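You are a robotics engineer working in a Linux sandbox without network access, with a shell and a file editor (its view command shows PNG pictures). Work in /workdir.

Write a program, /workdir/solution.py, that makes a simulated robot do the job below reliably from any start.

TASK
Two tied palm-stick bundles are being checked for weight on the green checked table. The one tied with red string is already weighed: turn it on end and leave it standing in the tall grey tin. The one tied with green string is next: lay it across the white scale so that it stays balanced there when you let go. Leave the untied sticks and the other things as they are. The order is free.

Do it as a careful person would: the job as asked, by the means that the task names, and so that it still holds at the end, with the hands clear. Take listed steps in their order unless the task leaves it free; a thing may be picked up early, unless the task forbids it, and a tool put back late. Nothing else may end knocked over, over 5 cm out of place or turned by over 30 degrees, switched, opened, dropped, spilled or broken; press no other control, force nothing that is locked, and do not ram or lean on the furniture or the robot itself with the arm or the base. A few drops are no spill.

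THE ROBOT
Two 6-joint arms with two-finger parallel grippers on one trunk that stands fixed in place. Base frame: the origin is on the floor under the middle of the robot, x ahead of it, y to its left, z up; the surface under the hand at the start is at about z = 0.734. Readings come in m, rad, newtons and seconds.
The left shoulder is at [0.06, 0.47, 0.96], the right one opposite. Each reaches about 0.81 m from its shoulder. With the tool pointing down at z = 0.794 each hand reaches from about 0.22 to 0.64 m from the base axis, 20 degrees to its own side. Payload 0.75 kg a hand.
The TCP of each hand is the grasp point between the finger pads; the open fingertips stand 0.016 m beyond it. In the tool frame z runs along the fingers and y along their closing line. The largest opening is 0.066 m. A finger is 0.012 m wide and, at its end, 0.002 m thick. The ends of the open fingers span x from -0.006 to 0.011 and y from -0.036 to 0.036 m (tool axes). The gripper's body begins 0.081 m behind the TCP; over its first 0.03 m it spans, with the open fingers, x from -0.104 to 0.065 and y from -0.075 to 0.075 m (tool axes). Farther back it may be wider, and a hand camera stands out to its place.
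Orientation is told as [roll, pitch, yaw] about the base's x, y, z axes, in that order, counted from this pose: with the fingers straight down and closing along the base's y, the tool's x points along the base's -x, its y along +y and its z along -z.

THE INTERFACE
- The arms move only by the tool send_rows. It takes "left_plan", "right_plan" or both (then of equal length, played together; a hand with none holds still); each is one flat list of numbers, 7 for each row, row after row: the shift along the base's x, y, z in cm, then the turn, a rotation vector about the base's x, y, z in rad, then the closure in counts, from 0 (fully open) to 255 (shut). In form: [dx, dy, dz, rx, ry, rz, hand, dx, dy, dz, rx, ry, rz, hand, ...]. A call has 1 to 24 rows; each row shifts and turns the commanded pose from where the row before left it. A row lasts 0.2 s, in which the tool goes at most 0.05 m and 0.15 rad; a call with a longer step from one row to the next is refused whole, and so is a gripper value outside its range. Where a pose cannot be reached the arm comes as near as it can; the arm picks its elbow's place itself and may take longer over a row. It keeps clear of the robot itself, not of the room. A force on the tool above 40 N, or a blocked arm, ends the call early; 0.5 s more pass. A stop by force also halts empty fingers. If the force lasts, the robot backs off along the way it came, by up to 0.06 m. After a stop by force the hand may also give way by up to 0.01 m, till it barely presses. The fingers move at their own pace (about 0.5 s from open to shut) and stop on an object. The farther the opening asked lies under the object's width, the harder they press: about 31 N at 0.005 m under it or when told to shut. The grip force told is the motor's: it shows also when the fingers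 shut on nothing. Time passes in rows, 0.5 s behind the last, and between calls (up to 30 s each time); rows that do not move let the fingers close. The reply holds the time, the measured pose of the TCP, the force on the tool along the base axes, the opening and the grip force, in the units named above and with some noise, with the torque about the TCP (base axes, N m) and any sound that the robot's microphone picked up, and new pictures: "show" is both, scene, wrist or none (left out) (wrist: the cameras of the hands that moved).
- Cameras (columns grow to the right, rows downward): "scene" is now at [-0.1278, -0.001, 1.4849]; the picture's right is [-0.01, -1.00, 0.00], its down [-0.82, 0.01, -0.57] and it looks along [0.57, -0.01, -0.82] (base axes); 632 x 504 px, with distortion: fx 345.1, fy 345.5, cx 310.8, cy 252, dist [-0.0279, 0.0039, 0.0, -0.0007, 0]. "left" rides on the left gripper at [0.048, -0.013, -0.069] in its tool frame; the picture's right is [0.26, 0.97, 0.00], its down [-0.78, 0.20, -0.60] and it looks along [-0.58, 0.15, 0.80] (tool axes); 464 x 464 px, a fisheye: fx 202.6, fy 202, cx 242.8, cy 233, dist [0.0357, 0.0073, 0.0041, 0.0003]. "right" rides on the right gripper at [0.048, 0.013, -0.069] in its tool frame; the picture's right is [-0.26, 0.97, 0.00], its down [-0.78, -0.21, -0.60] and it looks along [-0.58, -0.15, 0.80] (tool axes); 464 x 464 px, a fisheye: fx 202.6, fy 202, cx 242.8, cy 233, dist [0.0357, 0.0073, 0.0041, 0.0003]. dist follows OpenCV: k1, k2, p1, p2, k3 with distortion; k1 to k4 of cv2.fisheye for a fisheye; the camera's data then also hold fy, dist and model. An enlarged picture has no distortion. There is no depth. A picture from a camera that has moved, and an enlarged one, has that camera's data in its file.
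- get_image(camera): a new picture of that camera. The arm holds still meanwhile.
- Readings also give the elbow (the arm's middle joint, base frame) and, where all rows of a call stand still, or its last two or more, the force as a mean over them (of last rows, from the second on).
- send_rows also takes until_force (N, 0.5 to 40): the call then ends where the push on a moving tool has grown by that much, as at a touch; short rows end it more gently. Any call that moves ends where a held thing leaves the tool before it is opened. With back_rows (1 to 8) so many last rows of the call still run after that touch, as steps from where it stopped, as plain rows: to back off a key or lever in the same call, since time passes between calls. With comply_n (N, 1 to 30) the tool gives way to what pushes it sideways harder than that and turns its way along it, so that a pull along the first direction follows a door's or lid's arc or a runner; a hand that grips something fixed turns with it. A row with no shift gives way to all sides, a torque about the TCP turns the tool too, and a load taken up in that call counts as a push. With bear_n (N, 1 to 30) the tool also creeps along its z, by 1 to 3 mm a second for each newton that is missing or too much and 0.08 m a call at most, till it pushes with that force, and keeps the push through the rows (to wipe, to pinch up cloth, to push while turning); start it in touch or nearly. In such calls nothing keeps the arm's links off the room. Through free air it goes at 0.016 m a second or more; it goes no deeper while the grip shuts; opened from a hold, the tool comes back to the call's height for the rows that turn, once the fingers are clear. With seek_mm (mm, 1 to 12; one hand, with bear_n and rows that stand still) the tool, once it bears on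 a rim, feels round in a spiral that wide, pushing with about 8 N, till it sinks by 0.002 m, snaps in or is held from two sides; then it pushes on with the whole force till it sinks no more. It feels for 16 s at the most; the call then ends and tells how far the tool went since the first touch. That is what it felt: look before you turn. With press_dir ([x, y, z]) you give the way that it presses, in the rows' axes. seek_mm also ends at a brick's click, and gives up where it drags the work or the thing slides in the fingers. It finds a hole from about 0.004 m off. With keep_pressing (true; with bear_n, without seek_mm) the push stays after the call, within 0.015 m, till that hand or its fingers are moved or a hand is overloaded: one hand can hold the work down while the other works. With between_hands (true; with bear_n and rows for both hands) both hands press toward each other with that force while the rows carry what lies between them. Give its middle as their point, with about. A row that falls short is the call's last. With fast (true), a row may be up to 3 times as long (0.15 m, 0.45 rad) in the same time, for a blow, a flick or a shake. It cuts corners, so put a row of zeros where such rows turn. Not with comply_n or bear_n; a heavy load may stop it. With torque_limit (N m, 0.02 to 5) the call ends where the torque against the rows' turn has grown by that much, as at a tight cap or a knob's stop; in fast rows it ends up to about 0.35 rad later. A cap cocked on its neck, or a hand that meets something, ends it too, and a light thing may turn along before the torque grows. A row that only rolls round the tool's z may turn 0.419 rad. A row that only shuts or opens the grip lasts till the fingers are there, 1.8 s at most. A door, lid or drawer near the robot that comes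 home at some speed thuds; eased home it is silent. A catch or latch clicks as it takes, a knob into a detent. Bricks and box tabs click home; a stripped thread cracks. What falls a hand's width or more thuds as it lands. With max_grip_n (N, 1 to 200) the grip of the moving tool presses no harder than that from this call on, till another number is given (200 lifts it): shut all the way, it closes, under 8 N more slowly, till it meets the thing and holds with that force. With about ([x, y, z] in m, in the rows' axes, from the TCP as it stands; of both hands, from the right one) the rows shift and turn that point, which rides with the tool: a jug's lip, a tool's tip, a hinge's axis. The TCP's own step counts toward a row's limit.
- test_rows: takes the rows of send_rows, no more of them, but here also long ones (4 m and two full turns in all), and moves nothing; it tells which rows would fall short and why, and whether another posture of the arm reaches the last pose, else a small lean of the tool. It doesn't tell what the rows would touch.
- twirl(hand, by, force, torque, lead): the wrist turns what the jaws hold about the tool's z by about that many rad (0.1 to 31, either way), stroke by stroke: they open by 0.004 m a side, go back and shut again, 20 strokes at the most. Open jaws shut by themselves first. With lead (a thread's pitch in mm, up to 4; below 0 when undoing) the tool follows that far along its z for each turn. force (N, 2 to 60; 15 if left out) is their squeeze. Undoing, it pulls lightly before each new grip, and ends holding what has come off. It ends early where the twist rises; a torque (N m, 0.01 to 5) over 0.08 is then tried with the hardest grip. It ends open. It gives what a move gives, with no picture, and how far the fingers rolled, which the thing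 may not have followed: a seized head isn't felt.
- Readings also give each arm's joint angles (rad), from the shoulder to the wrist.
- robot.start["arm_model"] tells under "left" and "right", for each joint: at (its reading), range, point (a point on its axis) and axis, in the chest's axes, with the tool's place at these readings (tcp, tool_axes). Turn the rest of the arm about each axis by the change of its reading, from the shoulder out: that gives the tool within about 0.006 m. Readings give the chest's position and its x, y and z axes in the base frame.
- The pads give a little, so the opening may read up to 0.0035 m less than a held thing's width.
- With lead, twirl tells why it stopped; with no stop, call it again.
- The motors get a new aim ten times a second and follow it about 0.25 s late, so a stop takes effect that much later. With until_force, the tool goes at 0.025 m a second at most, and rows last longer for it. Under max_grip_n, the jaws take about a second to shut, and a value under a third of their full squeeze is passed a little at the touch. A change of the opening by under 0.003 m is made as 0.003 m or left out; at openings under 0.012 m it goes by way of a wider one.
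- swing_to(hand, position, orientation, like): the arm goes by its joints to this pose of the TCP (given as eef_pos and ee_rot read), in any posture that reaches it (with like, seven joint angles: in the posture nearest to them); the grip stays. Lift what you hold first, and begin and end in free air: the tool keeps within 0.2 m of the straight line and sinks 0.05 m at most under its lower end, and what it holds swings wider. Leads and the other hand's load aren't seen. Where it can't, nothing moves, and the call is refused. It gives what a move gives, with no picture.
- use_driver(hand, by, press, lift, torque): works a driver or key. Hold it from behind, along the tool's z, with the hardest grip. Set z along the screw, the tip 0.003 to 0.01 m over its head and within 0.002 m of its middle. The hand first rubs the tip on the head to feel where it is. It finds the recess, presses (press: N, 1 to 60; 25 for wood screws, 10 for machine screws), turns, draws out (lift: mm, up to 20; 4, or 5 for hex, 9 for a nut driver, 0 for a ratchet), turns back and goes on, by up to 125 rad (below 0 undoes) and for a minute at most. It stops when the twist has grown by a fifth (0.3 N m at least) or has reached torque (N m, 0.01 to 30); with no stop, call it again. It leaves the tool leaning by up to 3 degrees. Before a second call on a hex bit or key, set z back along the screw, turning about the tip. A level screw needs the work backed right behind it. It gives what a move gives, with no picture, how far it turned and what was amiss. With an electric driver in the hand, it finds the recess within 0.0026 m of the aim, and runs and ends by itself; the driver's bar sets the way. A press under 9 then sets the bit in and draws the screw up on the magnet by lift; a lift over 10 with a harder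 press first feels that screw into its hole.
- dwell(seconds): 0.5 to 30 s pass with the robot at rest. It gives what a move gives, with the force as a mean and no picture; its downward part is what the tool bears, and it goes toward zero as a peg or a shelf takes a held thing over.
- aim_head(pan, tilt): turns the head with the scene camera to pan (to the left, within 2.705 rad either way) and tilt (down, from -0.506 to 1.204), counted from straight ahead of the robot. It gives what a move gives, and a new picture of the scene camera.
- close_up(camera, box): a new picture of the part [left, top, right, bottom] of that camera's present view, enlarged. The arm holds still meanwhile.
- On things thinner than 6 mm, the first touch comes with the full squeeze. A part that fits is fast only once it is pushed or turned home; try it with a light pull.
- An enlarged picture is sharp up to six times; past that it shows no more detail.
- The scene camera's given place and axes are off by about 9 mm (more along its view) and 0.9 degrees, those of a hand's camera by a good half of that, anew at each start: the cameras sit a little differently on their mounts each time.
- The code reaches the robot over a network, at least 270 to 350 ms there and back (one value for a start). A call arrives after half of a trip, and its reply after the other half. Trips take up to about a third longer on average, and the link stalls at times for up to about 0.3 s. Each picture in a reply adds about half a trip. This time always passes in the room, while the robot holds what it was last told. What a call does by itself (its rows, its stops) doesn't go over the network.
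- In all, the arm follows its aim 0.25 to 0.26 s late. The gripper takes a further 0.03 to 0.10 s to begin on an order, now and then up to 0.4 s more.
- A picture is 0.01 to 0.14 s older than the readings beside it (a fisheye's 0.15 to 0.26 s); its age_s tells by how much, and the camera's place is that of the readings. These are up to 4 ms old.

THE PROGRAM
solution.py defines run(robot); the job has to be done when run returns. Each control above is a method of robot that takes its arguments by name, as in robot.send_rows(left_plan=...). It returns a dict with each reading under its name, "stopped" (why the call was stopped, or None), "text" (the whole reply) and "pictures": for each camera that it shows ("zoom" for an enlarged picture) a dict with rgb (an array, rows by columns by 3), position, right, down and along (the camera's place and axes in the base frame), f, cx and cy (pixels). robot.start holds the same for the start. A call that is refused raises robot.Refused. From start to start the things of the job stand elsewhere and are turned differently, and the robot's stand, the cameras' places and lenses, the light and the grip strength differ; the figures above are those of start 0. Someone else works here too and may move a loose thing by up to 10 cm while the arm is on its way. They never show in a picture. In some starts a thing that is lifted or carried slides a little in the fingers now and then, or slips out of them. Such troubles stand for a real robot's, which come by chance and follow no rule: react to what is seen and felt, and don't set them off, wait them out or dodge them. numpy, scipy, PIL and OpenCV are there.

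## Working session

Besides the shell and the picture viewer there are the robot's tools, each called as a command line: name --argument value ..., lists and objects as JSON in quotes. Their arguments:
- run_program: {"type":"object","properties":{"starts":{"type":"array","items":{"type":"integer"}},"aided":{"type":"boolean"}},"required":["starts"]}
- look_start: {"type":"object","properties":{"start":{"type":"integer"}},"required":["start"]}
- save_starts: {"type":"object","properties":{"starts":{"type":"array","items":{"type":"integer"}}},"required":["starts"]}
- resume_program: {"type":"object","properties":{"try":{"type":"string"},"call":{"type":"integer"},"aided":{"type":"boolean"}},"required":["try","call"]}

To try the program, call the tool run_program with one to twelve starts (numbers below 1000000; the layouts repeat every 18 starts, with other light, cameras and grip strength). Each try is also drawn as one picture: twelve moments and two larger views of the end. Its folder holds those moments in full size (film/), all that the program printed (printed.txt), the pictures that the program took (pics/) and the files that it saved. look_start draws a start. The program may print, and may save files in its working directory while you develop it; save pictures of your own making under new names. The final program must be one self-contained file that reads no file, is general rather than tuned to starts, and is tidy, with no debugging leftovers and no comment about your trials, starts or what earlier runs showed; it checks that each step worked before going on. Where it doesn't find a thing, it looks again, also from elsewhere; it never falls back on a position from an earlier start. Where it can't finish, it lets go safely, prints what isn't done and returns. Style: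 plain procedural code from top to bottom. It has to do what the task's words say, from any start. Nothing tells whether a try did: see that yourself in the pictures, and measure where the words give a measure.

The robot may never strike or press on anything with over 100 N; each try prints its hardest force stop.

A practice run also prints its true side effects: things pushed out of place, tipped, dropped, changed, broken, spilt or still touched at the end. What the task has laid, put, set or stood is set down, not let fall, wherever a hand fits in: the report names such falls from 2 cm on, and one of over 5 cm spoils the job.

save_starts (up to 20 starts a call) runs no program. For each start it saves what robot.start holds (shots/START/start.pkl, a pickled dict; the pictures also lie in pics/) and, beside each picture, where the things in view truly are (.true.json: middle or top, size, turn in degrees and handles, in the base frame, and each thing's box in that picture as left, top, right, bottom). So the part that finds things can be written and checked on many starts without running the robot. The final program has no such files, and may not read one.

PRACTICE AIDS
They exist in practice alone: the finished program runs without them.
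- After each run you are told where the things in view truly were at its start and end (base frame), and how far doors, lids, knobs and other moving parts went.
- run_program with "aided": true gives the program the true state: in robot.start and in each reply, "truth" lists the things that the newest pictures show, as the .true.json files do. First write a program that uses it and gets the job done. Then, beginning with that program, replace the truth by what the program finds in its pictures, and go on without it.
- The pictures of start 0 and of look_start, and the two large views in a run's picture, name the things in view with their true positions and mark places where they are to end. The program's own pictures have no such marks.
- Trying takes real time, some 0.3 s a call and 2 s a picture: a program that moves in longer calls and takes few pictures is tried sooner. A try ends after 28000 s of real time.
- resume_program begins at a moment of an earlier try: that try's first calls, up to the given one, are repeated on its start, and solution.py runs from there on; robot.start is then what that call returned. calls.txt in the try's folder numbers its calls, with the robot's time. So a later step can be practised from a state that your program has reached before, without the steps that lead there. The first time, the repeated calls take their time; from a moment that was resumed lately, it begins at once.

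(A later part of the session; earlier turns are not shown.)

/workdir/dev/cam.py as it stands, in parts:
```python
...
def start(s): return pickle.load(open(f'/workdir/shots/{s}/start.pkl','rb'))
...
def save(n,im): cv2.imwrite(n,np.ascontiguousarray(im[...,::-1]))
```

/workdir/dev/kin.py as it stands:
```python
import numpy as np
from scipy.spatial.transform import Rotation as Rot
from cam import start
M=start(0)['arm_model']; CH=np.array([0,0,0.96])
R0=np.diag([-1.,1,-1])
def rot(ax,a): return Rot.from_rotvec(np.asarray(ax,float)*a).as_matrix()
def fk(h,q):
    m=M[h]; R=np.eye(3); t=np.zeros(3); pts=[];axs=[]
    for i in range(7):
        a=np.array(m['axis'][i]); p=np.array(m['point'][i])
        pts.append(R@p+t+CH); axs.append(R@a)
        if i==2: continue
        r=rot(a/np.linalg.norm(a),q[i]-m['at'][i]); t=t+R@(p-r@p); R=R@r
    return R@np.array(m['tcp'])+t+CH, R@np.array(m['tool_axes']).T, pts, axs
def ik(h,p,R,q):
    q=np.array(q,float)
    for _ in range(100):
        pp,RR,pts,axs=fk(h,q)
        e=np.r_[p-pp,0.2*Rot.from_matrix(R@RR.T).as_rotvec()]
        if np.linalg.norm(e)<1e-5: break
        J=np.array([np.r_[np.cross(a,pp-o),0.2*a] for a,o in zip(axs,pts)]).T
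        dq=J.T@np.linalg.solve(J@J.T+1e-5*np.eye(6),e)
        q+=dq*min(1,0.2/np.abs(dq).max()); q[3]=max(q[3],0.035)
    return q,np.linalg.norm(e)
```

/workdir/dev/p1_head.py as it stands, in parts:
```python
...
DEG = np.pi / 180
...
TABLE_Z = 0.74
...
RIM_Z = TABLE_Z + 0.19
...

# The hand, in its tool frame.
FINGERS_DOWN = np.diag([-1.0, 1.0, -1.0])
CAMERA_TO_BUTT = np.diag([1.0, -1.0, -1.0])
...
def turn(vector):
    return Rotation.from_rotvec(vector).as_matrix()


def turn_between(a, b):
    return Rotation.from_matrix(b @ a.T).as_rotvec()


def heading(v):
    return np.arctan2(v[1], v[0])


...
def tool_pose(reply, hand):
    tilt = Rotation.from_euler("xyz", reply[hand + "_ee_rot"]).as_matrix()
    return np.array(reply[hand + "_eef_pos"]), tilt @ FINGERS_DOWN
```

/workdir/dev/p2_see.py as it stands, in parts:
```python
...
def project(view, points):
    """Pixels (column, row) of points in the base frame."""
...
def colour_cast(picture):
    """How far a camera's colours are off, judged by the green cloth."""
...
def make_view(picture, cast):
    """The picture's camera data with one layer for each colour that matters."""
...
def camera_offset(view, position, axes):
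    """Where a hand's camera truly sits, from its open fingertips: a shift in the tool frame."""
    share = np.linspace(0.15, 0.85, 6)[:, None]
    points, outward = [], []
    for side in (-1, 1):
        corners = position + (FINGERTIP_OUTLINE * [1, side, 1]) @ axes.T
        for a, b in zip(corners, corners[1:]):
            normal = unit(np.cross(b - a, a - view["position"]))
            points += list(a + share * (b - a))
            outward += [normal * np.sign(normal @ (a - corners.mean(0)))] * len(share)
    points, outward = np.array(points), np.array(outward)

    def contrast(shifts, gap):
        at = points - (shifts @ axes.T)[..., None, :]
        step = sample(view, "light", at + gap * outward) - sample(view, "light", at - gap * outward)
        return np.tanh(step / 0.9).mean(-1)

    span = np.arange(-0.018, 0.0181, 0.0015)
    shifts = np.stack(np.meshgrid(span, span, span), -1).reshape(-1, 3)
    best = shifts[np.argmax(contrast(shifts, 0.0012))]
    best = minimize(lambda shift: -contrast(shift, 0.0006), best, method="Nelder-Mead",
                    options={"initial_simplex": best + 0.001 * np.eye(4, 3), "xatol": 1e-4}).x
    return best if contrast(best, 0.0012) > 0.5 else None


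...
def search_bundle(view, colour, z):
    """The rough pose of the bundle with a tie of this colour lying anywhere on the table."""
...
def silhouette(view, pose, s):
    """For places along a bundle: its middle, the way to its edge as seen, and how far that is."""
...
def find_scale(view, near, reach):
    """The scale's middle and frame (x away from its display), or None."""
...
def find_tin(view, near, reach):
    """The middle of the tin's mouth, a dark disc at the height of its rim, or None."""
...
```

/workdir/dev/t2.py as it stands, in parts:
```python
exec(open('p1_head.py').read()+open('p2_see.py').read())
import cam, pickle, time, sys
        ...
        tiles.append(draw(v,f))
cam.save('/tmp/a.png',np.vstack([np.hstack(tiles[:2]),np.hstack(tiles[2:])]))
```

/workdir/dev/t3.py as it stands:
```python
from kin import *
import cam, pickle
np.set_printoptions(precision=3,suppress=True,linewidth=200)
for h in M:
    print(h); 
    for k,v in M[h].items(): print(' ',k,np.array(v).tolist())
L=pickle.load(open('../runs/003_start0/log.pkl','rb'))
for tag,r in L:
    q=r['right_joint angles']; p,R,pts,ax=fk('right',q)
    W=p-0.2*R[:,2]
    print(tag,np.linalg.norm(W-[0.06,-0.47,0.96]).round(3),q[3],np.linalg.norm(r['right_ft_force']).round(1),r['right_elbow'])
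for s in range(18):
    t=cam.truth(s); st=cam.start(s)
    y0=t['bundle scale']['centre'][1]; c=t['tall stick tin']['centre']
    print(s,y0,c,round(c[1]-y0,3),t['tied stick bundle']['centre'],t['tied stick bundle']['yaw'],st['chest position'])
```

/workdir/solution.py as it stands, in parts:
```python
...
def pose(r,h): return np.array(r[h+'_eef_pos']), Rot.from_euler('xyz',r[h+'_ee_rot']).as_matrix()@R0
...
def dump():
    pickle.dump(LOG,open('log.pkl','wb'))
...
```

```bash
cd /workdir/dev; sed -i 's/^for tag,r in L:/for tag,r in []:/' t3.py; python3 t3.py | tail -18; python3 - <<'EOF'
import pickle
L=pickle.load(open('../runs/003_start0/log.pkl','rb'))
for tag,r in L[4:8]:
    print(tag,list(r.keys())); print(r['text'])
EOF
```

```text
  range [[-3.05433, 3.05433], [-1.81514, 1.22173], [0.0, 0.0], [0.03491, 3.10669], [-3.05433, 3.05433], [-1.8326, 2.19911], [-3.05433, 3.05433]]
  point [[0.06, 0.47, -0.0481], [0.06, 0.47, 0.0], [0.06, 0.47, 0.0], [0.1483, 0.3108, 0.2458], [0.2386, 0.1478, 0.3185], [0.2837, 0.0664, 0.3549], [0.283, 0.0676, 0.2502]]
  axis [[0.0, 0.0, -1.0], [0.8746, 0.4848, 0.0], [0.0, 0.0, 0.0], [0.8746, 0.4848, 0.0], [-0.4516, 0.8147, -0.3638], [0.8746, 0.4848, 0.0001], [0.0067, -0.0122, 0.9999]]
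  slides [False, False, False, False, False, False, False]
  tcp [0.2825, 0.0688, 0.1552]
  tool_axes [[-1.0, 0.0003, 0.0059], [0.0004, 0.9999, 0.0122], [-0.0059, 0.0122, -0.9999]]
right
  at [1.04406, 0.20473, 0.0, 1.11614, -0.0007, 1.8326, 1.04196]
  range [[-3.05433, 3.05433], [-1.81514, 1.22173], [0.0, 0.0], [0.03491, 3.10669], [-3.05433, 3.05433], [-1.8326, 2.19911], [-3.05433, 3.05433]]
  point [[0.06, -0.47, -0.0481], [0.06, -0.47, 0.0], [0.06, -0.47, 0.0], [0.12, -0.3669, 0.2816], [0.2174, -0.1994, 0.3311], [0.2661, -0.1156, 0.3558], [0.2656, -0.1167, 0.2511]]
  axis [[0.0, 0.0, 1.0], [-0.8644, 0.5028, 0.0], [0.0, 0.0, 0.0], [-0.8644, 0.5028, 0.0], [0.4871, 0.8376, 0.2473], [-0.8643, 0.5029, -0.0007], [-0.0053, -0.0106, -0.9999]]
  slides [False, False, False, False, False, False, False]
  tcp [0.2651, -0.1177, 0.1561]
  tool_axes [[-1.0, -0.0011, 0.0045], [-0.0012, 0.9999, -0.0106], [-0.0045, -0.0106, -0.9999]]
0 -0.05 [0.464, -0.268, 0.836] -0.218 [0.526, 0.175, 0.759] -81.0 [0.0, -0.0002, 0.9599]
1 -0.1 [0.568, -0.29, 0.835] -0.19 [0.526, 0.125, 0.759] -81.0 [-0.0001, -0.0001, 0.96]
2 -0.1 [0.485, -0.268, 0.835] -0.168 [0.526, 0.125, 0.759] -81.0 [0.0002, 0.0, 0.96]
3 -0.1 [0.508, -0.32, 0.836] -0.22 [0.526, 0.125, 0.759] -81.0 [-0.0, -0.0001, 0.9601]
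low ['stopped', 'text', 'clock', 'left_eef_pos', 'left_ee_rot', 'left_ft_force', 'left_moment', 'left_grip_width', 'left_gripper_force', 'left_joint angles', 'left_elbow', 'right_eef_pos', 'right_ee_rot', 'right_ft_force', 'right_moment', 'right_grip_width', 'right_gripper_force', 'right_joint angles', 'right_elbow', "right joints allow a turn about the tool's z of", 'chest position', 'chest axes', 'head pan, tilt', 'truth', 'pictures']
clock: 12.9
left_eef_pos: [0.3281, 0.1775, 0.8885]
left_ee_rot: [-0.056, -0.707, -0.675]
left_ft_force: [0.2, -2.0, 2.1]
left_moment: [0.21, -0.06, 0.2]
left_grip_width: 0.0659
left_gripper_force: 0.0
left_joint angles: [0.862, 0.01, 0.0, 2.381, -0.949, 0.08, 1.089]
left_elbow: [0.1011, 0.4231, 1.2591]
right_eef_pos: [0.5415, -0.0601, 0.817]
right_ee_rot: [-0.23, 0.143, 3.099]
right_ft_force: [-25.4, -19.3, 0.5]
right_moment: [0.17, -0.38, -0.03]
right_grip_width: 0.0659
right_gripper_force: 0.1
right_joint angles: [0.681, 1.019, 0.0, 0.744, 0.089, 1.121, -2.466]
right_elbow: [0.2832, -0.29, 1.067]
right joints allow a turn about the tool's z of: [5.411, -0.524]
chest position: [0.0, -0.0002, 0.9599]
chest axes: [[1.0, 0.0, 0.0], [0.0, 1.0, 0.0], [0.0, 0.0, 1.0]]
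head pan, tilt: [-0.012, 0.963]
lower ['stopped', 'text', 'clock', 'left_eef_pos', 'left_ee_rot', 'left_ft_force', 'left_moment', 'left_grip_width', 'left_gripper_force', 'left_joint angles', 'left_elbow', 'right_eef_pos', 'right_ee_rot', 'right_ft_force', 'right_moment', 'right_grip_width', 'right_gripper_force', 'right_joint angles', 'right_elbow', "right joints allow a turn about the tool's z of", 'chest position', 'chest axes', 'head pan, tilt', 'truth', 'pictures']
clock: 14.8
left_eef_pos: [0.3277, 0.1777, 0.888]
left_ee_rot: [-0.056, -0.705, -0.675]
left_ft_force: [-1.2, -0.5, 2.7]
left_moment: [0.21, -0.01, 0.16]
left_grip_width: 0.0659
left_gripper_force: 0.1
left_joint angles: [0.862, 0.01, 0.0, 2.382, -0.951, 0.079, 1.091]
left_elbow: [0.1011, 0.4231, 1.2591]
right_eef_pos: [0.5493, -0.0519, 0.7855]
right_ee_rot: [-0.234, 0.143, 3.1]
right_ft_force: [-28.6, -22.3, 1.8]
right_moment: [0.29, -0.33, 0.03]
right_grip_width: 0.0659
right_gripper_force: 0.1
right_joint angles: [0.682, 1.134, 0.0, 0.62, 0.089, 1.127, -2.463]
right_elbow: [0.291, -0.283, 1.033]
right joints allow a turn about the tool's z of: [5.411, -0.524]
chest position: [0.0, -0.0002, 0.9599]
chest axes: [[1.0, 0.0, 0.0], [0.0, 1.0, 0.0], [0.0, 0.0, 1.0]]
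head pan, tilt: [-0.012, 0.963]
lz ['stopped', 'text', '2.54 times; it has an f, cx and cy of its own', 'truth', 'pictures']
2.54 times; it has an f, cx and cy of its own
shut ['stopped', 'text', 'clock', 'left_eef_pos', 'left_ee_rot', 'left_ft_force', 'left_mean force', 'left_moment', 'left_grip_width', 'left_gripper_force', 'left_joint angles', 'left_elbow', 'right_eef_pos', 'right_ee_rot', 'right_ft_force', 'right_mean force', 'right_moment', 'right_grip_width', 'right_gripper_force', 'right_joint angles', 'right_elbow', "right joints allow a turn about the tool's z of", 'chest position', 'chest axes', 'head pan, tilt', 'truth', 'pictures']
clock: 17.3
left_eef_pos: [0.3274, 0.1779, 0.8874]
left_ee_rot: [-0.056, -0.704, -0.677]
left_ft_force: [-0.7, 0.2, 1.7]
left_mean force: [-0.84, -0.13, 2.04]
left_moment: [0.15, 0.05, 0.15]
left_grip_width: 0.0659
left_gripper_force: 0.0
left_joint angles: [0.862, 0.01, 0.0, 2.382, -0.951, 0.079, 1.091]
left_elbow: [0.1011, 0.4219, 1.2589]
right_eef_pos: [0.5487, -0.0509, 0.7853]
right_ee_rot: [-0.232, 0.141, 3.102]
right_ft_force: [-27.1, -22.3, 1.1]
right_mean force: [-17.74, -14.88, 2.87]
right_moment: [0.31, -0.35, -0.02]
right_grip_width: 0.0492
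right_gripper_force: 31.2
right_joint angles: [0.684, 1.138, 0.0, 0.614, 0.091, 1.131, -2.464]
right_elbow: [0.2911, -0.282, 1.0319]
right joints allow a turn about the tool's z of: [5.411, -0.524]
chest position: [0.0, -0.0002, 0.9599]
chest axes: [[1.0, 0.0, 0.0], [0.0, 1.0, 0.0], [0.0, 0.0, 1.0]]
head pan, tilt: [-0.012, 0.963]Traceback (most recent call last):
  File "/workdir/dev/t3.py", line 14, in <module>
    y0=t['bundle scale']['centre'][1]; c=t['tall stick tin']['centre']
       ~^^^^^^^^^^^^^^^^
KeyError: 'bundle scale'
```

View /workdir/runs/002_start0/pics/004_zoom.png

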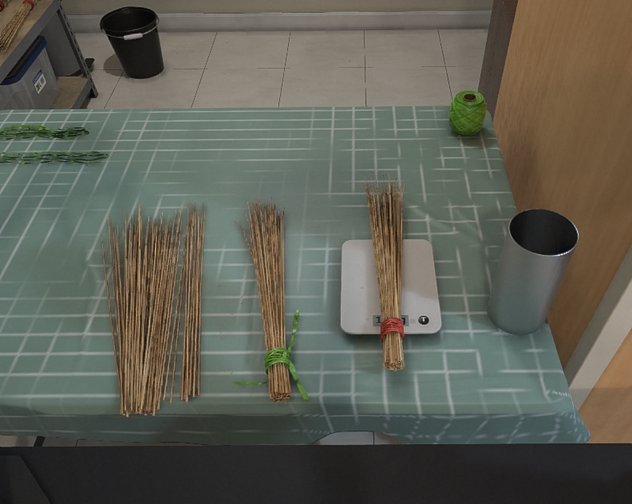

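```bash
cd /workdir/dev; cat > p3_move.py <<'EOF'


# ---------------------------------------------------------------- moving and looking

def send(bot, hand, shift, rotation, pace=0.04, **options):
    """One straight move in rows of at most `pace` metres. False if it was stopped."""
    count = int(max(np.linalg.norm(shift) / pace, np.linalg.norm(rotation) / (3.5 * pace))) + 1
    row = [float(v) for v in (*(100 * shift / count), *(rotation / count), bot["closure"][hand])]
    for done in range(0, count, 24):
        bot["reply"] = bot["robot"].send_rows(**{hand + "_plan": row * min(24, count - done)}, **options)
        if bot["reply"]["stopped"]:
            return False
    return True


def go(bot, hand, position, axes=None, tolerance=0.015, tries=3, pace=0.04, **options):
    """Move to a pose. The soft joints fall short, so what is left of the way is sent again."""
    for _ in range(tries):
        here, now = tool_pose(bot["reply"], hand)
        free = send(bot, hand, position - here, np.zeros(3) if axes is None else turn_between(now, axes), pace, **options)
        trace_move(bot, hand, position, axes)  # dev
        if np.linalg.norm(tool_pose(bot["reply"], hand)[0] - position) < tolerance:
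            return True
        if not free:
            break
    return False


def wrist_yaw(hand, position, axes):
    """The hand's heading, counted the way round that its last joint can turn; and that joint's turn."""
    outward = heading(position - WRIST_TO_TCP * axes[:, 2] - SHOULDER[hand])
    twist = (heading(axes[:, 1]) - outward + np.pi / 2) % (2 * np.pi) - np.pi
    return outward + twist, twist


def travel(bot, hand, position, axes):
    """A long move through free air, with the wrist turning the way round that it can."""
    here, now = tool_pose(bot["reply"], hand)
    yaw = wrist_yaw(hand, position, axes)[0] - wrist_yaw(hand, here, now)[0]
    if abs(yaw) > 2:
        go(bot, hand, (here + position) / 2, turn(yaw / 2 * Z) @ now, tries=1)
    return go(bot, hand, position, axes, tolerance=0.02)


def set_grip(bot, hand, closure):
    """Open or shut a hand; returns its opening."""
    bot["closure"][hand] = closure
    send(bot, hand, np.zeros(3), np.zeros(3))
    return bot["reply"][hand + "_grip_width"]


def park(bot, hand):
    """Take an empty hand up and out of the head camera's view."""
    here, _ = tool_pose(bot["reply"], hand)
    if np.linalg.norm(here - PARKED[hand]) > 0.04:
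        travel(bot, hand, PARKED[hand], CAMERA_TO_BUTT)


def hand_view(bot, hand):
    picture = bot["robot"].get_image(camera=hand)["pictures"][hand]
    position = picture["position"] + tool_pose(bot["reply"], hand)[1] @ bot["camera"][hand]
    return make_view(dict(picture, position=position), bot["cast"][hand])


def head_view(bot, pan):
    """An enlarged picture of the table from the head camera."""
    picture = bot["robot"].aim_head(pan=pan, tilt=0.85)["pictures"]["scene"]
    corners = np.array([[0.25, 0.45, TABLE_Z], [0.25, -0.4, TABLE_Z], [0.95, 0, RIM_Z], [0.35, -0.4, RIM_Z]])
    pixels = np.clip(project(picture, corners @ turn(pan * Z).T), 0, np.array(picture["rgb"].shape[1::-1]) - 1)
    box = [int(v) for v in (*pixels.min(0), *pixels.max(0))]
    picture = bot["robot"].close_up(camera="scene", box=box)["pictures"]["zoom"]
    return make_view(picture, colour_cast(picture))


def set_up(robot):
    """The robot with its last readings and what its first pictures tell of the hands' cameras."""
    bot = {"robot": robot, "reply": robot.start, "closure": {}, "cast": {}, "camera": {}}
    for hand in SHOULDER:
        picture = robot.start["pictures"][hand]
        bot["closure"][hand] = OPEN
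        bot["cast"][hand] = colour_cast(picture)
        bot["camera"][hand] = camera_offset(make_view(picture, bot["cast"][hand]), *tool_pose(robot.start, hand))
    return bot
EOF
python3 - <<'EOF'
s=open('p1_head.py').read()
s=s.replace('''# The hand, in its tool frame.
''','''# The arms, and the hand in its tool frame.
SHOULDER = {"left": np.array([0.06, 0.47, 0.96]), "right": np.array([0.06, -0.47, 0.96])}
PARKED = {"left": np.array([0.25, 0.38, 1.12]), "right": np.array([0.23, -0.33, 1.13])}
WRIST_TO_TCP = 0.2
OPEN, SHUT = 0, 255
''')
open('p1_head.py','w').write(s)
s=open('p2_see.py').read()
s=s.replace("return best if contrast(best, 0.0012) > 0.5 else None","return best if contrast(best, 0.0012) > 0.5 else np.zeros(3)")
open('p2_see.py','w').write(s)
EOF
cat > spy.py <<'EOF'


import pickle, time, traceback
np.set_printoptions(precision=4, suppress=True, linewidth=220)
LOG = []
class Spy:
    def __init__(self, robot):
        self._r = robot; self.start = robot.start; self.Refused = robot.Refused; self.n = 0
        LOG.append(('start', {}, robot.start))
    def __getattr__(self, name):
        def f(**kw):
            r = getattr(self._r, name)(**kw); self.n += 1
            LOG.append((name, kw, r))
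            if r.get('stopped'): print('   #%d STOPPED' % self.n, r['stopped'])
            return r
        return f
def note(tag, *a, **kw):
    LOG.append(('note', dict(kw, tag=tag), a)); print('#%d' % sum(l[0] not in ('note', 'start') for l in LOG), tag, *a)
def trace_move(bot, hand, position, axes):
    r = bot['reply']; p, R = tool_pose(r, hand)
    print('   #%d %s t %.1f to' % (bot['robot'].n, hand, r['clock']), np.round(position, 3), 'err', np.round((p - position) * 1000).astype(int),
          '' if axes is None else np.round(turn_between(axes, R) / DEG, 1), 'F', np.round(r[hand + '_ft_force']).astype(int), 'w', r[hand + '_grip_width'],
          'q', np.round(np.delete(r[hand + '_joint angles'], 2), 2))
def true_things(*names):
    for l in LOG[::-1]:
        if l[0] != 'note' and l[2].get('truth'):
            for t in l[2]['truth']:
                if t['name'] in names: print('      TRUE', t['name'], t['centre'], t['yaw'], t['tilt'], t['foot_top_z'])
            return
_run = run
def run(robot):
    try:
        _run(Spy(robot))
    except Exception:
        print(traceback.format_exc())
    pickle.dump(LOG, open('log.pkl', 'wb'))
EOF
cat > e3.py <<'EOF'


def run(robot):
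    bot = set_up(robot)
    note('cam', bot['camera'], bot['cast'])
    for hand in SHOULDER: park(bot, hand)
    view = head_view(bot, 0.0)
    T = {t['name']: t for t in LOG[-2][2]['truth']}
    y0 = T['bundle scale']['centre'][1]
    g = T['tied stick bundle']; a = (g['yaw'] + 90) * DEG
    F = turn(a * Z); c = np.array(g['centre'])
    R = F @ turn(-10 * DEG * Y) @ CAMERA_TO_BUTT
    for h in (0.22, 0.11, 0.05):
        (travel if h > 0.2 else go)(bot, 'left', c + F @ [-0.06 - 0.4 * h, 0, h], R); hand_view(bot, 'left')
    go(bot, 'left', c + F @ [-0.15, 0, 0.2], R)
    park(bot, 'left')
    R = turn(12 * DEG * X) @ turn(-10 * DEG * Y) @ CAMERA_TO_BUTT
    for h in (0.22, 0.11, 0.05):
        (travel if h > 0.2 else go)(bot, 'right', np.array([0.53 - max(y0 + 0.05, 0) - 0.4 * h, y0 - 0.2 * h, 0.775 + h]), R); hand_view(bot, 'right')
    go(bot, 'right', np.array([0.42, y0 - 0.05, 1.05]), R)
    tin = np.array(T['tall stick tin']['centre'])
    R = turn(-5 * DEG * Z) @ turn(-95 * DEG * Y) @ CAMERA_TO_BUTT
    go(bot, 'right', np.array([0.45, tin[1] + 0.05, 1.2]), R)
    for z in (1.2, 1.1, 1.02):
        go(bot, 'right', np.array([tin[0] - 0.01, tin[1], z]), R); hand_view(bot, 'right')
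EOF
cat p1_head.py p2_see.py p3_move.py e3.py spy.py > ../solution.py
```

```text
(no output)
```

run_program --starts '[1,4]' --aided true

```text
start 1: the program ran to its end; ended at 15 s after 6 calls; force stops 0; side effects: none; picture: runs/004_start1/film.png
truly, at the start (base frame, m): red-tied stick bundle middle [0.574, -0.1, 0.775], turned -90.0 degrees; tall stick tin middle [0.568, -0.29, 0.835], turned -133.0 degrees; tied stick bundle middle [0.526, 0.125, 0.759], turned -81.0 degrees; bundle scale pan top [0.538, -0.1, 0.758], turned -90.0 degrees; raffia tail middle [0.322, 0.049, 0.749]; raffia tail middle [0.328, 0.118, 0.743]; bundle scale tare button middle [0.434, -0.155, 0.759], slid to -0.0 (shut 0.0, open 0.002); raffia tail middle [0.418, 0.063, 0.748]; bundle scale middle [0.52, -0.1, 0.749], turned -90.0 degrees
truly, at the end (base frame, m): red-tied stick bundle middle [0.574, -0.1, 0.775], turned -90.0 degrees; tall stick tin middle [0.568, -0.29, 0.835], turned -133.0 degrees; tied stick bundle middle [0.526, 0.125, 0.759], turned -81.0 degrees; bundle scale pan top [0.538, -0.1, 0.758], turned -90.0 degrees; palm stick middle [0.479, 0.344, 0.753], turned -77.0 degrees; palm stick middle [0.478, 0.349, 0.75], turned -94.0 degrees; palm stick middle [0.471, 0.365, 0.749], turned -72.0 degrees; palm stick middle [0.468, 0.362, 0.745], turned -76.0 degrees; palm stick middle [0.477, 0.308, 0.752], turned -81.0 degrees; palm stick middle [0.481, 0.316, 0.754], turned -80.0 degrees; palm stick middle [0.483, 0.328, 0.754], turned -77.0 degrees; palm stick middle [0.474, 0.327, 0.747], turned -78.0 degrees; palm stick middle [0.484, 0.35, 0.748], turned -75.0 degrees; palm stick middle [0.476, 0.313, 0.751], turned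 -82.0 degrees; palm stick middle [0.488, 0.324, 0.751], turned -81.0 degrees; palm stick middle [0.487, 0.378, 0.746], turned -72.0 degrees
truly, parts that move: bundle scale tare button slides from 0 (shut) to 2 (open) mm: -0 at the start, -0 to -0 on the way, -0 at the end
#0 cam {'left': array([ 0.0024, -0.0044, -0.0047]), 'right': array([0.0013, 0.0027, 0.0026])} {'left': array([-0.0549,  0.    ,  0.0262]), 'right': array([-0.0123,  0.    ,  0.0206])}
   #1 left t 3.4 to [0.262 0.237 1.118] err [ 3 -3  0] [0.8 2.1 0.3] F [  9 -12   6] w 0.0661 q [ 0.85 -0.12  1.51  0.01  1.78 -0.71]
   #2 left t 6.6 to [0.25 0.38 1.12] err [0 1 4] [-0.7  2.1 -0.1] F [ 9 -5  6] w 0.0661 q [ 0.41 -0.45  1.79  0.03  1.83 -2.73]
   #3 right t 9.8 to [ 0.258 -0.27   1.124] err [ 3  6 -2] [-0.3  1.5 -0.2] F [10 11  8] w 0.0661 q [ 0.79 -0.2   1.58  0.    1.78 -0.78]
   #4 right t 13.1 to [ 0.23 -0.33  1.13] err [ 0 -3  2] [0.3 1.6 0.2] F [8 9 8] w 0.0661 q [ 0.66 -0.42  1.74  0.02  1.84 -2.48]
Traceback (most recent call last):
  File "solution.py", line 432, in run
    _run(Spy(robot))
    ~~~~^^^^^^^^^^^^
  File "solution.py", line 383, in run
    y0 = T['bundle scale']['centre'][1]
         ~^^^^^^^^^^^^^^^^
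KeyError: 'bundle scale'

start 4: the program ran to its end; ended at 16 s after 6 calls; force stops 0; side effects: none; picture: runs/004_start4/film.png
truly, at the start (base frame, m): red-tied stick bundle middle [0.574, 0.05, 0.775], turned -90.0 degrees; tall stick tin middle [0.664, -0.153, 0.835], turned -66.0 degrees; tied stick bundle middle [0.526, 0.275, 0.759], turned -81.0 degrees; bundle scale pan top [0.538, 0.05, 0.758], turned -90.0 degrees; raffia tail middle [0.322, 0.199, 0.749]; raffia tail middle [0.328, 0.268, 0.743]; bundle scale tare button middle [0.434, -0.005, 0.759], slid to -0.0 (shut 0.0, open 0.002); raffia tail middle [0.418, 0.213, 0.748]
truly, at the end (base frame, m): red-tied stick bundle middle [0.574, 0.05, 0.775], turned -90.0 degrees; tall stick tin middle [0.664, -0.153, 0.835], turned -66.0 degrees; tied stick bundle middle [0.526, 0.275, 0.759], turned -81.0 degrees; bundle scale pan top [0.538, 0.05, 0.758], turned -90.0 degrees; raffia tail middle [0.328, 0.268, 0.743]; palm stick middle [0.477, 0.458, 0.752], turned -81.0 degrees; palm stick middle [0.481, 0.466, 0.754], turned -80.0 degrees; palm stick middle [0.473, 0.445, 0.747], turned -81.0 degrees; raffia tail middle [0.322, 0.199, 0.749]; palm stick middle [0.479, 0.494, 0.753], turned -77.0 degrees; palm stick middle [0.476, 0.463, 0.751], turned -82.0 degrees; palm stick middle [0.483, 0.478, 0.754], turned -77.0 degrees; palm stick middle [0.482, 0.456, 0.745], turned -82.0 degrees; palm stick middle [0.474, 0.477, 0.747], turned -78.0 degrees; palm stick middle [0.48, 0.464, 0.745], turned -80.0 degrees; palm stick middle [0.478, 0.499, 0.75], turned -94.0 degrees
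truly, parts that move: bundle scale tare button slides from 0 (shut) to 2 (open) mm: -0 at the start, -0 to -0 on the way, -0 at the end
#0 cam {'left': array([-0.0075,  0.0032,  0.0072]), 'right': array([-0.0066,  0.0011, -0.0017])} {'left': array([-0.0154,  0.    ,  0.0098]), 'right': array([-0.026 ,  0.    , -0.0184])}
   #1 left t 3.5 to [0.254 0.256 1.118] err [ 1 -3 -1] [0.5 2.  0.4] F [ 8 -9  7] w 0.066 q [ 0.83 -0.19  1.59  0.01  1.77 -0.74]
   #2 left t 6.8 to [0.25 0.38 1.12] err [3 2 3] [-0.6  2.1 -0.2] F [ 9 -5  7] w 0.066 q [ 0.41 -0.44  1.79  0.02  1.82 -2.73]
   #3 right t 10.0 to [ 0.25  -0.216  1.123] err [ 1  3 -1] [-0.9  2.1 -0.4] F [10 13 11] w 0.066 q [ 0.92 -0.09  1.47  0.01  1.8  -0.64]
   #4 right t 13.2 to [ 0.23 -0.33  1.13] err [ 1 -1  6] [ 0.3  2.1 -0. ] F [9 8 8] w 0.066 q [ 0.66 -0.41  1.72  0.03  1.85 -2.48]
Traceback (most recent call last):
  File "solution.py", line 432, in run
    _run(Spy(robot))
    ~~~~^^^^^^^^^^^^
  File "solution.py", line 383, in run
    y0 = T['bundle scale']['centre'][1]
         ~^^^^^^^^^^^^^^^^
KeyError: 'bundle scale'
```

```bash
cd /workdir/dev; python3 - <<'EOF'
s=open('spy.py').read()
s=s.replace("LOG = []\n","LOG = []\nTRACE = []\ndef say(*a): TRACE.append(' '.join(str(x) for x in a))\n")
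s=s.replace("print('   #%d STOPPED'","say('   #%d STOPPED'").replace("; print('#%d'","; say('#%d'").replace("    print('   #%d %s t","    say('   #%d %s t").replace("print('      TRUE'","say('      TRUE'")
s=s.replace("    pickle.dump(LOG","    open('trace.txt', 'w').write('\\n'.join(TRACE) + '\\n')\n    pickle.dump(LOG")
open('spy.py','w').write(s)
s=open('e3.py').read()
s=s.replace("T = {t['name']: t for t in LOG[-2][2]['truth']}","T = {t['name']: t for l in LOG if l[0] != 'note' for t in l[2].get('truth', [])}").replace("T['bundle scale']['centre'][1]","T['bundle scale pan']['top'][1]")
open('e3.py','w').write(s)
EOF
cat p1_head.py p2_see.py p3_move.py e3.py spy.py > ../solution.py
```

```text
(no output)
```

run_program --starts '[1,2,4,5,6,11]' --aided true

```text
start 1: the program ran to its end; ended at 47 s after 30 calls; force stops 0; side effects: none; picture: runs/005_start1/film.png
truly, at the start (base frame, m): red-tied stick bundle middle [0.574, -0.1, 0.775], turned -90.0 degrees; tall stick tin middle [0.568, -0.29, 0.835], turned -133.0 degrees; tied stick bundle middle [0.526, 0.125, 0.759], turned -81.0 degrees; bundle scale pan top [0.538, -0.1, 0.758], turned -90.0 degrees; raffia tail middle [0.322, 0.049, 0.749]; raffia tail middle [0.328, 0.118, 0.743]; bundle scale tare button middle [0.434, -0.155, 0.759], slid to -0.0 (shut 0.0, open 0.002); raffia tail middle [0.418, 0.063, 0.748]; bundle scale middle [0.52, -0.1, 0.749], turned -90.0 degrees
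truly, at the end (base frame, m): red-tied stick bundle middle [0.574, -0.1, 0.775], turned -90.0 degrees; tall stick tin middle [0.568, -0.29, 0.835], turned -133.0 degrees; tied stick bundle middle [0.526, 0.125, 0.759], turned -81.0 degrees; bundle scale pan top [0.538, -0.1, 0.758], turned -90.0 degrees; bundle scale tare button middle [0.434, -0.155, 0.759], slid to -0.0 (shut 0.0, open 0.002); bundle scale middle [0.52, -0.1, 0.749], turned -90.0 degrees; palm stick middle [0.479, 0.344, 0.753], turned -77.0 degrees; palm stick middle [0.478, 0.349, 0.75], turned -94.0 degrees; palm stick middle [0.471, 0.365, 0.749], turned -72.0 degrees; palm stick middle [0.477, 0.308, 0.752], turned -81.0 degrees; palm stick middle [0.481, 0.316, 0.754], turned -80.0 degrees; palm stick middle [0.468, 0.362, 0.745], turned -76.0 degrees; palm stick middle [0.483, 0.328, 0.754], turned -77.0 degrees; palm stick middle [0.474, 0.327, 0.747], turned -78.0 degrees; palm stick middle [0.476, 0.313, 0.751], turned -82.0 degrees; palm stick middle [0.484, 0.35, 0.748], turned -75.0 degrees
truly, parts that move: bundle scale tare button slides from 0 (shut) to 2 (open) mm: -0 at the start, -0 to -0 on the way, -0 at the end

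start 2: the program ran to its end; ended at 46 s after 31 calls; force stops 0; side effects: none; picture: runs/005_start2/film.png
truly, at the start (base frame, m): red-tied stick bundle middle [0.574, -0.1, 0.775], turned -90.0 degrees; tall stick tin middle [0.485, -0.268, 0.835], turned -29.0 degrees; tied stick bundle middle [0.526, 0.125, 0.759], turned -81.0 degrees; bundle scale pan top [0.538, -0.1, 0.758], turned -90.0 degrees; raffia tail middle [0.322, 0.049, 0.749]; raffia tail middle [0.328, 0.118, 0.743]; bundle scale tare button middle [0.434, -0.155, 0.759], slid to -0.0 (shut 0.0, open 0.002); raffia tail middle [0.418, 0.063, 0.748]; bundle scale middle [0.52, -0.1, 0.749], turned -90.0 degrees
truly, at the end (base frame, m): red-tied stick bundle middle [0.574, -0.1, 0.775], turned -90.0 degrees; tall stick tin middle [0.485, -0.268, 0.835], turned -29.0 degrees; tied stick bundle middle [0.526, 0.125, 0.759], turned -81.0 degrees; bundle scale pan top [0.538, -0.1, 0.758], turned -90.0 degrees; bundle scale tare button middle [0.434, -0.155, 0.759], slid to -0.0 (shut 0.0, open 0.002); bundle scale middle [0.52, -0.1, 0.749], turned -90.0 degrees; raffia tail middle [0.418, 0.063, 0.748]; palm stick middle [0.479, 0.344, 0.753], turned -77.0 degrees; palm stick middle [0.479, 0.349, 0.75], turned -94.0 degrees; palm stick middle [0.471, 0.365, 0.749], turned -72.0 degrees; palm stick middle [0.481, 0.316, 0.754], turned -80.0 degrees; palm stick middle [0.477, 0.308, 0.752], turned -81.0 degrees; palm stick middle [0.468, 0.362, 0.745], turned -76.0 degrees; raffia tail middle [0.322, 0.049, 0.749]; palm stick middle [0.483, 0.328, 0.754], turned -77.0 degrees; palm stick middle [0.474, 0.327, 0.747], turned -78.0 degrees
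truly, parts that move: bundle scale tare button slides from 0 (shut) to 2 (open) mm: -0 at the start, -0 to -0 on the way, -0 at the end

start 4: the program ran to its end; ended at 48 s after 31 calls; force stops 0; side effects: none; picture: runs/005_start4/film.png
truly, at the start (base frame, m): red-tied stick bundle middle [0.574, 0.05, 0.775], turned -90.0 degrees; tall stick tin middle [0.664, -0.153, 0.835], turned -66.0 degrees; tied stick bundle middle [0.526, 0.275, 0.759], turned -81.0 degrees; bundle scale pan top [0.538, 0.05, 0.758], turned -90.0 degrees; raffia tail middle [0.322, 0.199, 0.749]; raffia tail middle [0.328, 0.268, 0.743]; bundle scale tare button middle [0.434, -0.005, 0.759], slid to -0.0 (shut 0.0, open 0.002); raffia tail middle [0.418, 0.213, 0.748]
truly, at the end (base frame, m): red-tied stick bundle middle [0.574, 0.05, 0.775], turned -90.0 degrees; tall stick tin middle [0.664, -0.153, 0.835], turned -66.0 degrees; tied stick bundle middle [0.526, 0.275, 0.759], turned -81.0 degrees; bundle scale pan top [0.538, 0.05, 0.758], turned -90.0 degrees; bundle scale middle [0.52, 0.05, 0.749], turned -90.0 degrees; bundle scale tare button middle [0.434, -0.005, 0.759], slid to -0.0 (shut 0.0, open 0.002); raffia tail middle [0.328, 0.268, 0.743]; palm stick middle [0.477, 0.458, 0.752], turned -81.0 degrees; raffia tail middle [0.322, 0.199, 0.749]; palm stick middle [0.481, 0.466, 0.754], turned -80.0 degrees; palm stick middle [0.473, 0.445, 0.747], turned -81.0 degrees; palm stick middle [0.479, 0.494, 0.753], turned -77.0 degrees; palm stick middle [0.476, 0.463, 0.751], turned -82.0 degrees; palm stick middle [0.483, 0.478, 0.754], turned -77.0 degrees; palm stick middle [0.482, 0.456, 0.745], turned -82.0 degrees; palm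 stick middle [0.48, 0.464, 0.745], turned -80.0 degrees
truly, parts that move: bundle scale tare button slides from 0 (shut) to 2 (open) mm: -0 at the start, -0 to -0 on the way, -0 at the end

start 5: the program ran to its end; ended at 47 s after 30 calls; force stops 0; side effects: none; picture: runs/005_start5/film.png
truly, at the start (base frame, m): red-tied stick bundle middle [0.574, -0.05, 0.775], turned -90.0 degrees; tall stick tin middle [0.542, -0.221, 0.835], turned 78.0 degrees; tied stick bundle middle [0.526, 0.175, 0.759], turned -81.0 degrees; bundle scale pan top [0.538, -0.05, 0.758], turned -90.0 degrees; raffia tail middle [0.322, 0.099, 0.749]; raffia tail middle [0.328, 0.168, 0.743]; bundle scale tare button middle [0.434, -0.105, 0.759], slid to -0.0 (shut 0.0, open 0.002); raffia tail middle [0.418, 0.113, 0.748]
truly, at the end (base frame, m): red-tied stick bundle middle [0.574, -0.05, 0.775], turned -90.0 degrees; tall stick tin middle [0.542, -0.221, 0.835], turned 78.0 degrees; tied stick bundle middle [0.526, 0.175, 0.759], turned -81.0 degrees; bundle scale pan top [0.538, -0.05, 0.758], turned -90.0 degrees; bundle scale tare button middle [0.434, -0.105, 0.759], slid to -0.0 (shut 0.0, open 0.002); bundle scale middle [0.52, -0.05, 0.749], turned -90.0 degrees; palm stick middle [0.479, 0.394, 0.753], turned -77.0 degrees; palm stick middle [0.477, 0.358, 0.752], turned -81.0 degrees; palm stick middle [0.481, 0.366, 0.754], turned -80.0 degrees; palm stick middle [0.479, 0.399, 0.75], turned -94.0 degrees; raffia tail middle [0.418, 0.113, 0.748]; palm stick middle [0.483, 0.378, 0.754], turned -77.0 degrees; palm stick middle [0.476, 0.363, 0.751], turned -82.0 degrees; palm stick middle [0.474, 0.377, 0.747], turned -78.0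 degrees; palm stick middle [0.471, 0.415, 0.749], turned -72.0 degrees; palm stick middle [0.468, 0.412, 0.745], turned -76.0 degrees
truly, parts that move: bundle scale tare button slides from 0 (shut) to 2 (open) mm: -0 at the start, -0 to -0 on the way, -0 at the end

start 6: the program ran to its end; ended at 47 s after 30 calls; force stops 0; side effects: none; picture: runs/005_start6/film.png
truly, at the start (base frame, m): red-tied stick bundle middle [0.574, -0.05, 0.775], turned -90.0 degrees; tall stick tin middle [0.722, -0.24, 0.835], turned -6.0 degrees; tied stick bundle middle [0.571, 0.138, 0.759], turned -88.0 degrees; bundle scale pan top [0.538, -0.05, 0.758], turned -90.0 degrees; raffia tail middle [0.359, 0.089, 0.749]; raffia tail middle [0.375, 0.157, 0.743]; bundle scale tare button middle [0.434, -0.105, 0.759], slid to -0.0 (shut 0.0, open 0.002); raffia tail middle [0.456, 0.091, 0.748]
truly, at the end (base frame, m): red-tied stick bundle middle [0.574, -0.05, 0.775], turned -90.0 degrees; tall stick tin middle [0.722, -0.24, 0.835], turned -6.0 degrees; tied stick bundle middle [0.571, 0.138, 0.759], turned -88.0 degrees; bundle scale pan top [0.538, -0.05, 0.758], turned -90.0 degrees; green raffia roll middle [1.02, -0.25, 0.78], turned -90.0 degrees; bundle scale middle [0.52, -0.05, 0.749], turned -90.0 degrees; bundle scale tare button middle [0.434, -0.105, 0.759], slid to -0.0 (shut 0.0, open 0.002); palm stick middle [0.479, 0.394, 0.753], turned -77.0 degrees; palm stick middle [0.477, 0.358, 0.752], turned -81.0 degrees; palm stick middle [0.481, 0.366, 0.754], turned -80.0 degrees; palm stick middle [0.479, 0.399, 0.75], turned -94.0 degrees; palm stick middle [0.483, 0.378, 0.754], turned -77.0 degrees; palm stick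 middle [0.476, 0.363, 0.751], turned -82.0 degrees; palm stick middle [0.474, 0.377, 0.747], turned -78.0 degrees; palm stick middle [0.471, 0.415, 0.749], turned -72.0 degrees; palm stick middle [0.468, 0.412, 0.745], turned -76.0 degrees
truly, parts that move: bundle scale tare button slides from 0 (shut) to 2 (open) mm: -0 at the start, -0 to -0 on the way, -0 at the end

start 11: the program ran to its end; ended at 46 s after 30 calls; force stops 0; side effects: none; picture: runs/005_start11/film.png
truly, at the start (base frame, m): red-tied stick bundle middle [0.574, -0.05, 0.775], turned -90.0 degrees; tall stick tin middle [0.693, -0.233, 0.835], turned 108.0 degrees; tied stick bundle middle [0.514, 0.151, 0.759], turned -93.0 degrees; bundle scale pan top [0.538, -0.05, 0.758], turned -90.0 degrees; raffia tail middle [0.3, 0.126, 0.745]; raffia tail middle [0.32, 0.187, 0.743]; raffia tail middle [0.395, 0.114, 0.748]; bundle scale tare button middle [0.434, -0.105, 0.759], slid to -0.0 (shut 0.0, open 0.002); bundle scale middle [0.52, -0.05, 0.749], turned -90.0 degrees
truly, at the end (base frame, m): red-tied stick bundle middle [0.574, -0.05, 0.775], turned -90.0 degrees; tall stick tin middle [0.693, -0.233, 0.835], turned 108.0 degrees; tied stick bundle middle [0.514, 0.151, 0.759], turned -93.0 degrees; bundle scale pan top [0.538, -0.05, 0.758], turned -90.0 degrees; bundle scale middle [0.52, -0.05, 0.749], turned -90.0 degrees; bundle scale tare button middle [0.434, -0.105, 0.759], slid to -0.0 (shut 0.0, open 0.002); green raffia roll middle [1.02, -0.25, 0.78], turned -90.0 degrees; palm stick middle [0.479, 0.394, 0.753], turned -77.0 degrees; palm stick middle [0.477, 0.358, 0.752], turned -81.0 degrees; palm stick middle [0.481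, 0.366, 0.754], turned -80.0 degrees; palm stick middle [0.479, 0.399, 0.75], turned -94.0 degrees; palm stick middle [0.483, 0.378, 0.754], turned -77.0 degrees; palm stick middle [0.476, 0.363, 0.751], turned -82.0 degrees; palm stick middle [0.474, 0.377, 0.747], turned -78.0 degrees; palm stick middle [0.468, 0.412, 0.745], turned -76.0 degrees; palm stick middle [0.471, 0.415, 0.749], turned -72.0 degrees
truly, parts that move: bundle scale tare button slides from 0 (shut) to 2 (open) mm: -0 at the start, -0 to -0 on the way, -0 at the end
```

```bash
cd /workdir/dev; cat > ev.py <<'EOF'
import pickle, glob, time, sys, cam
exec(''.join(open('/workdir/dev/'+f).read() for f in sorted(glob.glob1('/workdir/dev','p[0-9]_*.py'))))
np.set_printoptions(precision=3,suppress=True,linewidth=220)
def load(d):
    """yields (call number, kind, view, last reply, truth so far, bot)"""
    L=pickle.load(open(d+'/log.pkl','rb'))
    class R: start=L[0][2]
    bot=set_up(R); T={}; n=0
    for name,kw,r in L:
        if name=='note': continue
        if name!='start': n+=1
        for t in r.get('truth',[]): T[t['name']]=t
        if 'left_eef_pos' in r: bot['reply']=r
        if name=='close_up':
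            p=r['pictures']['zoom']; yield n,'scene',make_view(p,colour_cast(p)),dict(T),bot
        elif name=='get_image' and kw['camera']!='scene':
            h=kw['camera']; p=r['pictures'][h]
            yield n,h,make_view(dict(p,position=p['position']+tool_pose(bot['reply'],h)[1]@bot['camera'][h]),bot['cast'][h]),dict(T),bot
def true_pose(T,colour):
    t=T['red-tied stick bundle' if colour=='red' else 'tied stick bundle']; F=turn((t['yaw']+90)*DEG*Z)
    return np.array(t['centre'])-0.2415*F[:,0],F
def line(im,v,pts,k,col):
    cv2.polylines(im,[(((project(v,pts)+.5)*k-.5)*16).clip(-1e6,1e6).astype(np.int32)],False,col,1,cv2.LINE_AA,4)
def canvas(v,k): return cv2.resize(v['rgb'],None,fx=k,fy=k,interpolation=cv2.INTER_CUBIC if k>=1 else cv2.INTER_AREA)
def draw_bundle(im,v,pose,k,dots=True):
    if pose is None: return
    m,sw,w,_=silhouette(v,pose,np.arange(0,0.48,0.01))
    for sd in (-1,1): line(im,v,m+sd*w[:,None]*sw,k,(0,255,255))
    if dots and 'dev' in v:
        for uv in project(v,v['dev']['edges']): cv2.circle(im,tuple(((uv+.5)*k).astype(int)),1,(255,0,255),-1)
        cv2.circle(im,tuple(((v['dev']['tie']+.5)*k).astype(int)),2,(0,0,255),-1)
def draw_tin(im,v,c,k):
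    if c is not None: a=np.linspace(0,2*np.pi,60); line(im,v,c+TIN_RADIUS*np.c_[np.cos(a),np.sin(a),0*a],k,(255,255,0))
def draw_scale(im,v,sc,k):
    if sc is None: return
    c=np.array([[1,1],[1,-1],[-1,-1],[-1,1],[1,1]])*SCALE_HALF; pts=np.vstack([np.linspace(a,b,10) for a,b in zip(c,c[1:])])
    line(im,v,sc[0]+np.c_[pts,0*pts[:,0]]@sc[1].T,k,(255,0,0))
def sheet(tiles,cols,out='/tmp/a.png'):
    H=max(t.shape[0] for t in tiles); W=max(t.shape[1] for t in tiles)
    tiles=[np.pad(t,((0,H-t.shape[0]),(0,W-t.shape[1]),(0,0))) for t in tiles]; tiles+=[0*tiles[0]]*(-len(tiles)%cols)
    cam.save(out,np.vstack([np.hstack(tiles[i:i+cols]) for i in range(0,len(tiles),cols)]))
def label(im,s): cv2.putText(im,s,(4,14),0,0.5,(255,255,0),1); return im
def runs(*pre): return [d for p in pre for d in sorted(glob.glob(f'/workdir/runs/{p}*'))]
EOF
cat > t4.py <<'EOF'
from ev import *
tiles=[]
for d in runs(*sys.argv[1:]):
    for n,kind,v,T,bot in load(d):
        if kind!='scene': continue
        t0=time.time(); im=canvas(v,1); out=[]
        for c,z in (('red',.775),('green',.759)):
            p=search_bundle(v,c,z); draw_bundle(im,v,p,1); tp=true_pose(T,c)
            out+=[c,None if p is None else ((p[0]-tp[0])[:2]*1000).round(),None if p is None else round((heading(p[1][:,0])-heading(tp[1][:,0]))/DEG,1)]
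        sc=find_scale(v,np.array([0.55,0,0]),0.3); draw_scale(im,v,sc,1)
        tin=find_tin(v,np.array([0.6,-0.1,0]),0.4); draw_tin(im,v,tin,1)
        out+=['scale',None if sc is None else ((sc[0]-T['bundle scale pan']['top']+[.018,0,0])[:2]*1000).round(),None if sc is None else round(heading(sc[1][:,0])/DEG),round(v['dev_scale'],2),'tin',None if tin is None else ((tin-T['tall stick tin']['centre'])[:2]*1000).round(),round(v['dev_tin'],2)]
        print(d[-12:],n,*out,round(time.time()-t0,1)); tiles.append(label(im,d[-12:]))
sheet(tiles,3)
EOF
python3 t4.py 005
```

```text
s/005_start1 6 red [-8. 12.] 1.5 green [-8. -3.] 1.5 scale [-20.  14.] 0 1.17 tin [-22.  19.] 0.95 0.4
/005_start11 6 red [3. 1.] 0.0 green [ -4. -19.] 1.5 scale [-8.  0.] 0 1.16 tin [-12.  10.] 0.94 0.4
s/005_start2 6 red [-21.   4.] -1.5 green [-19. -12.] 0.0 scale [-32.   2.] 0 1.19 tin [-35.   0.] 0.82 0.3
s/005_start4 6 red [17. -3.] 0.0 green [ 15. -16.] 1.5 scale [ 4. -4.] 0 0.99 tin [17. -4.] 0.84 0.3
s/005_start5 6 red [ 7. -1.] -1.5 green [  8. -17.] 0.0 scale [-8. -4.] 0 1.2 tin [-11.   1.] 0.71 0.3
s/005_start6 6 red [-12.   4.] -1.5 green [-11. -13.] -0.5 scale [-28.   0.] -3 1.17 tin [-44.   5.] 0.84 0.4
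```

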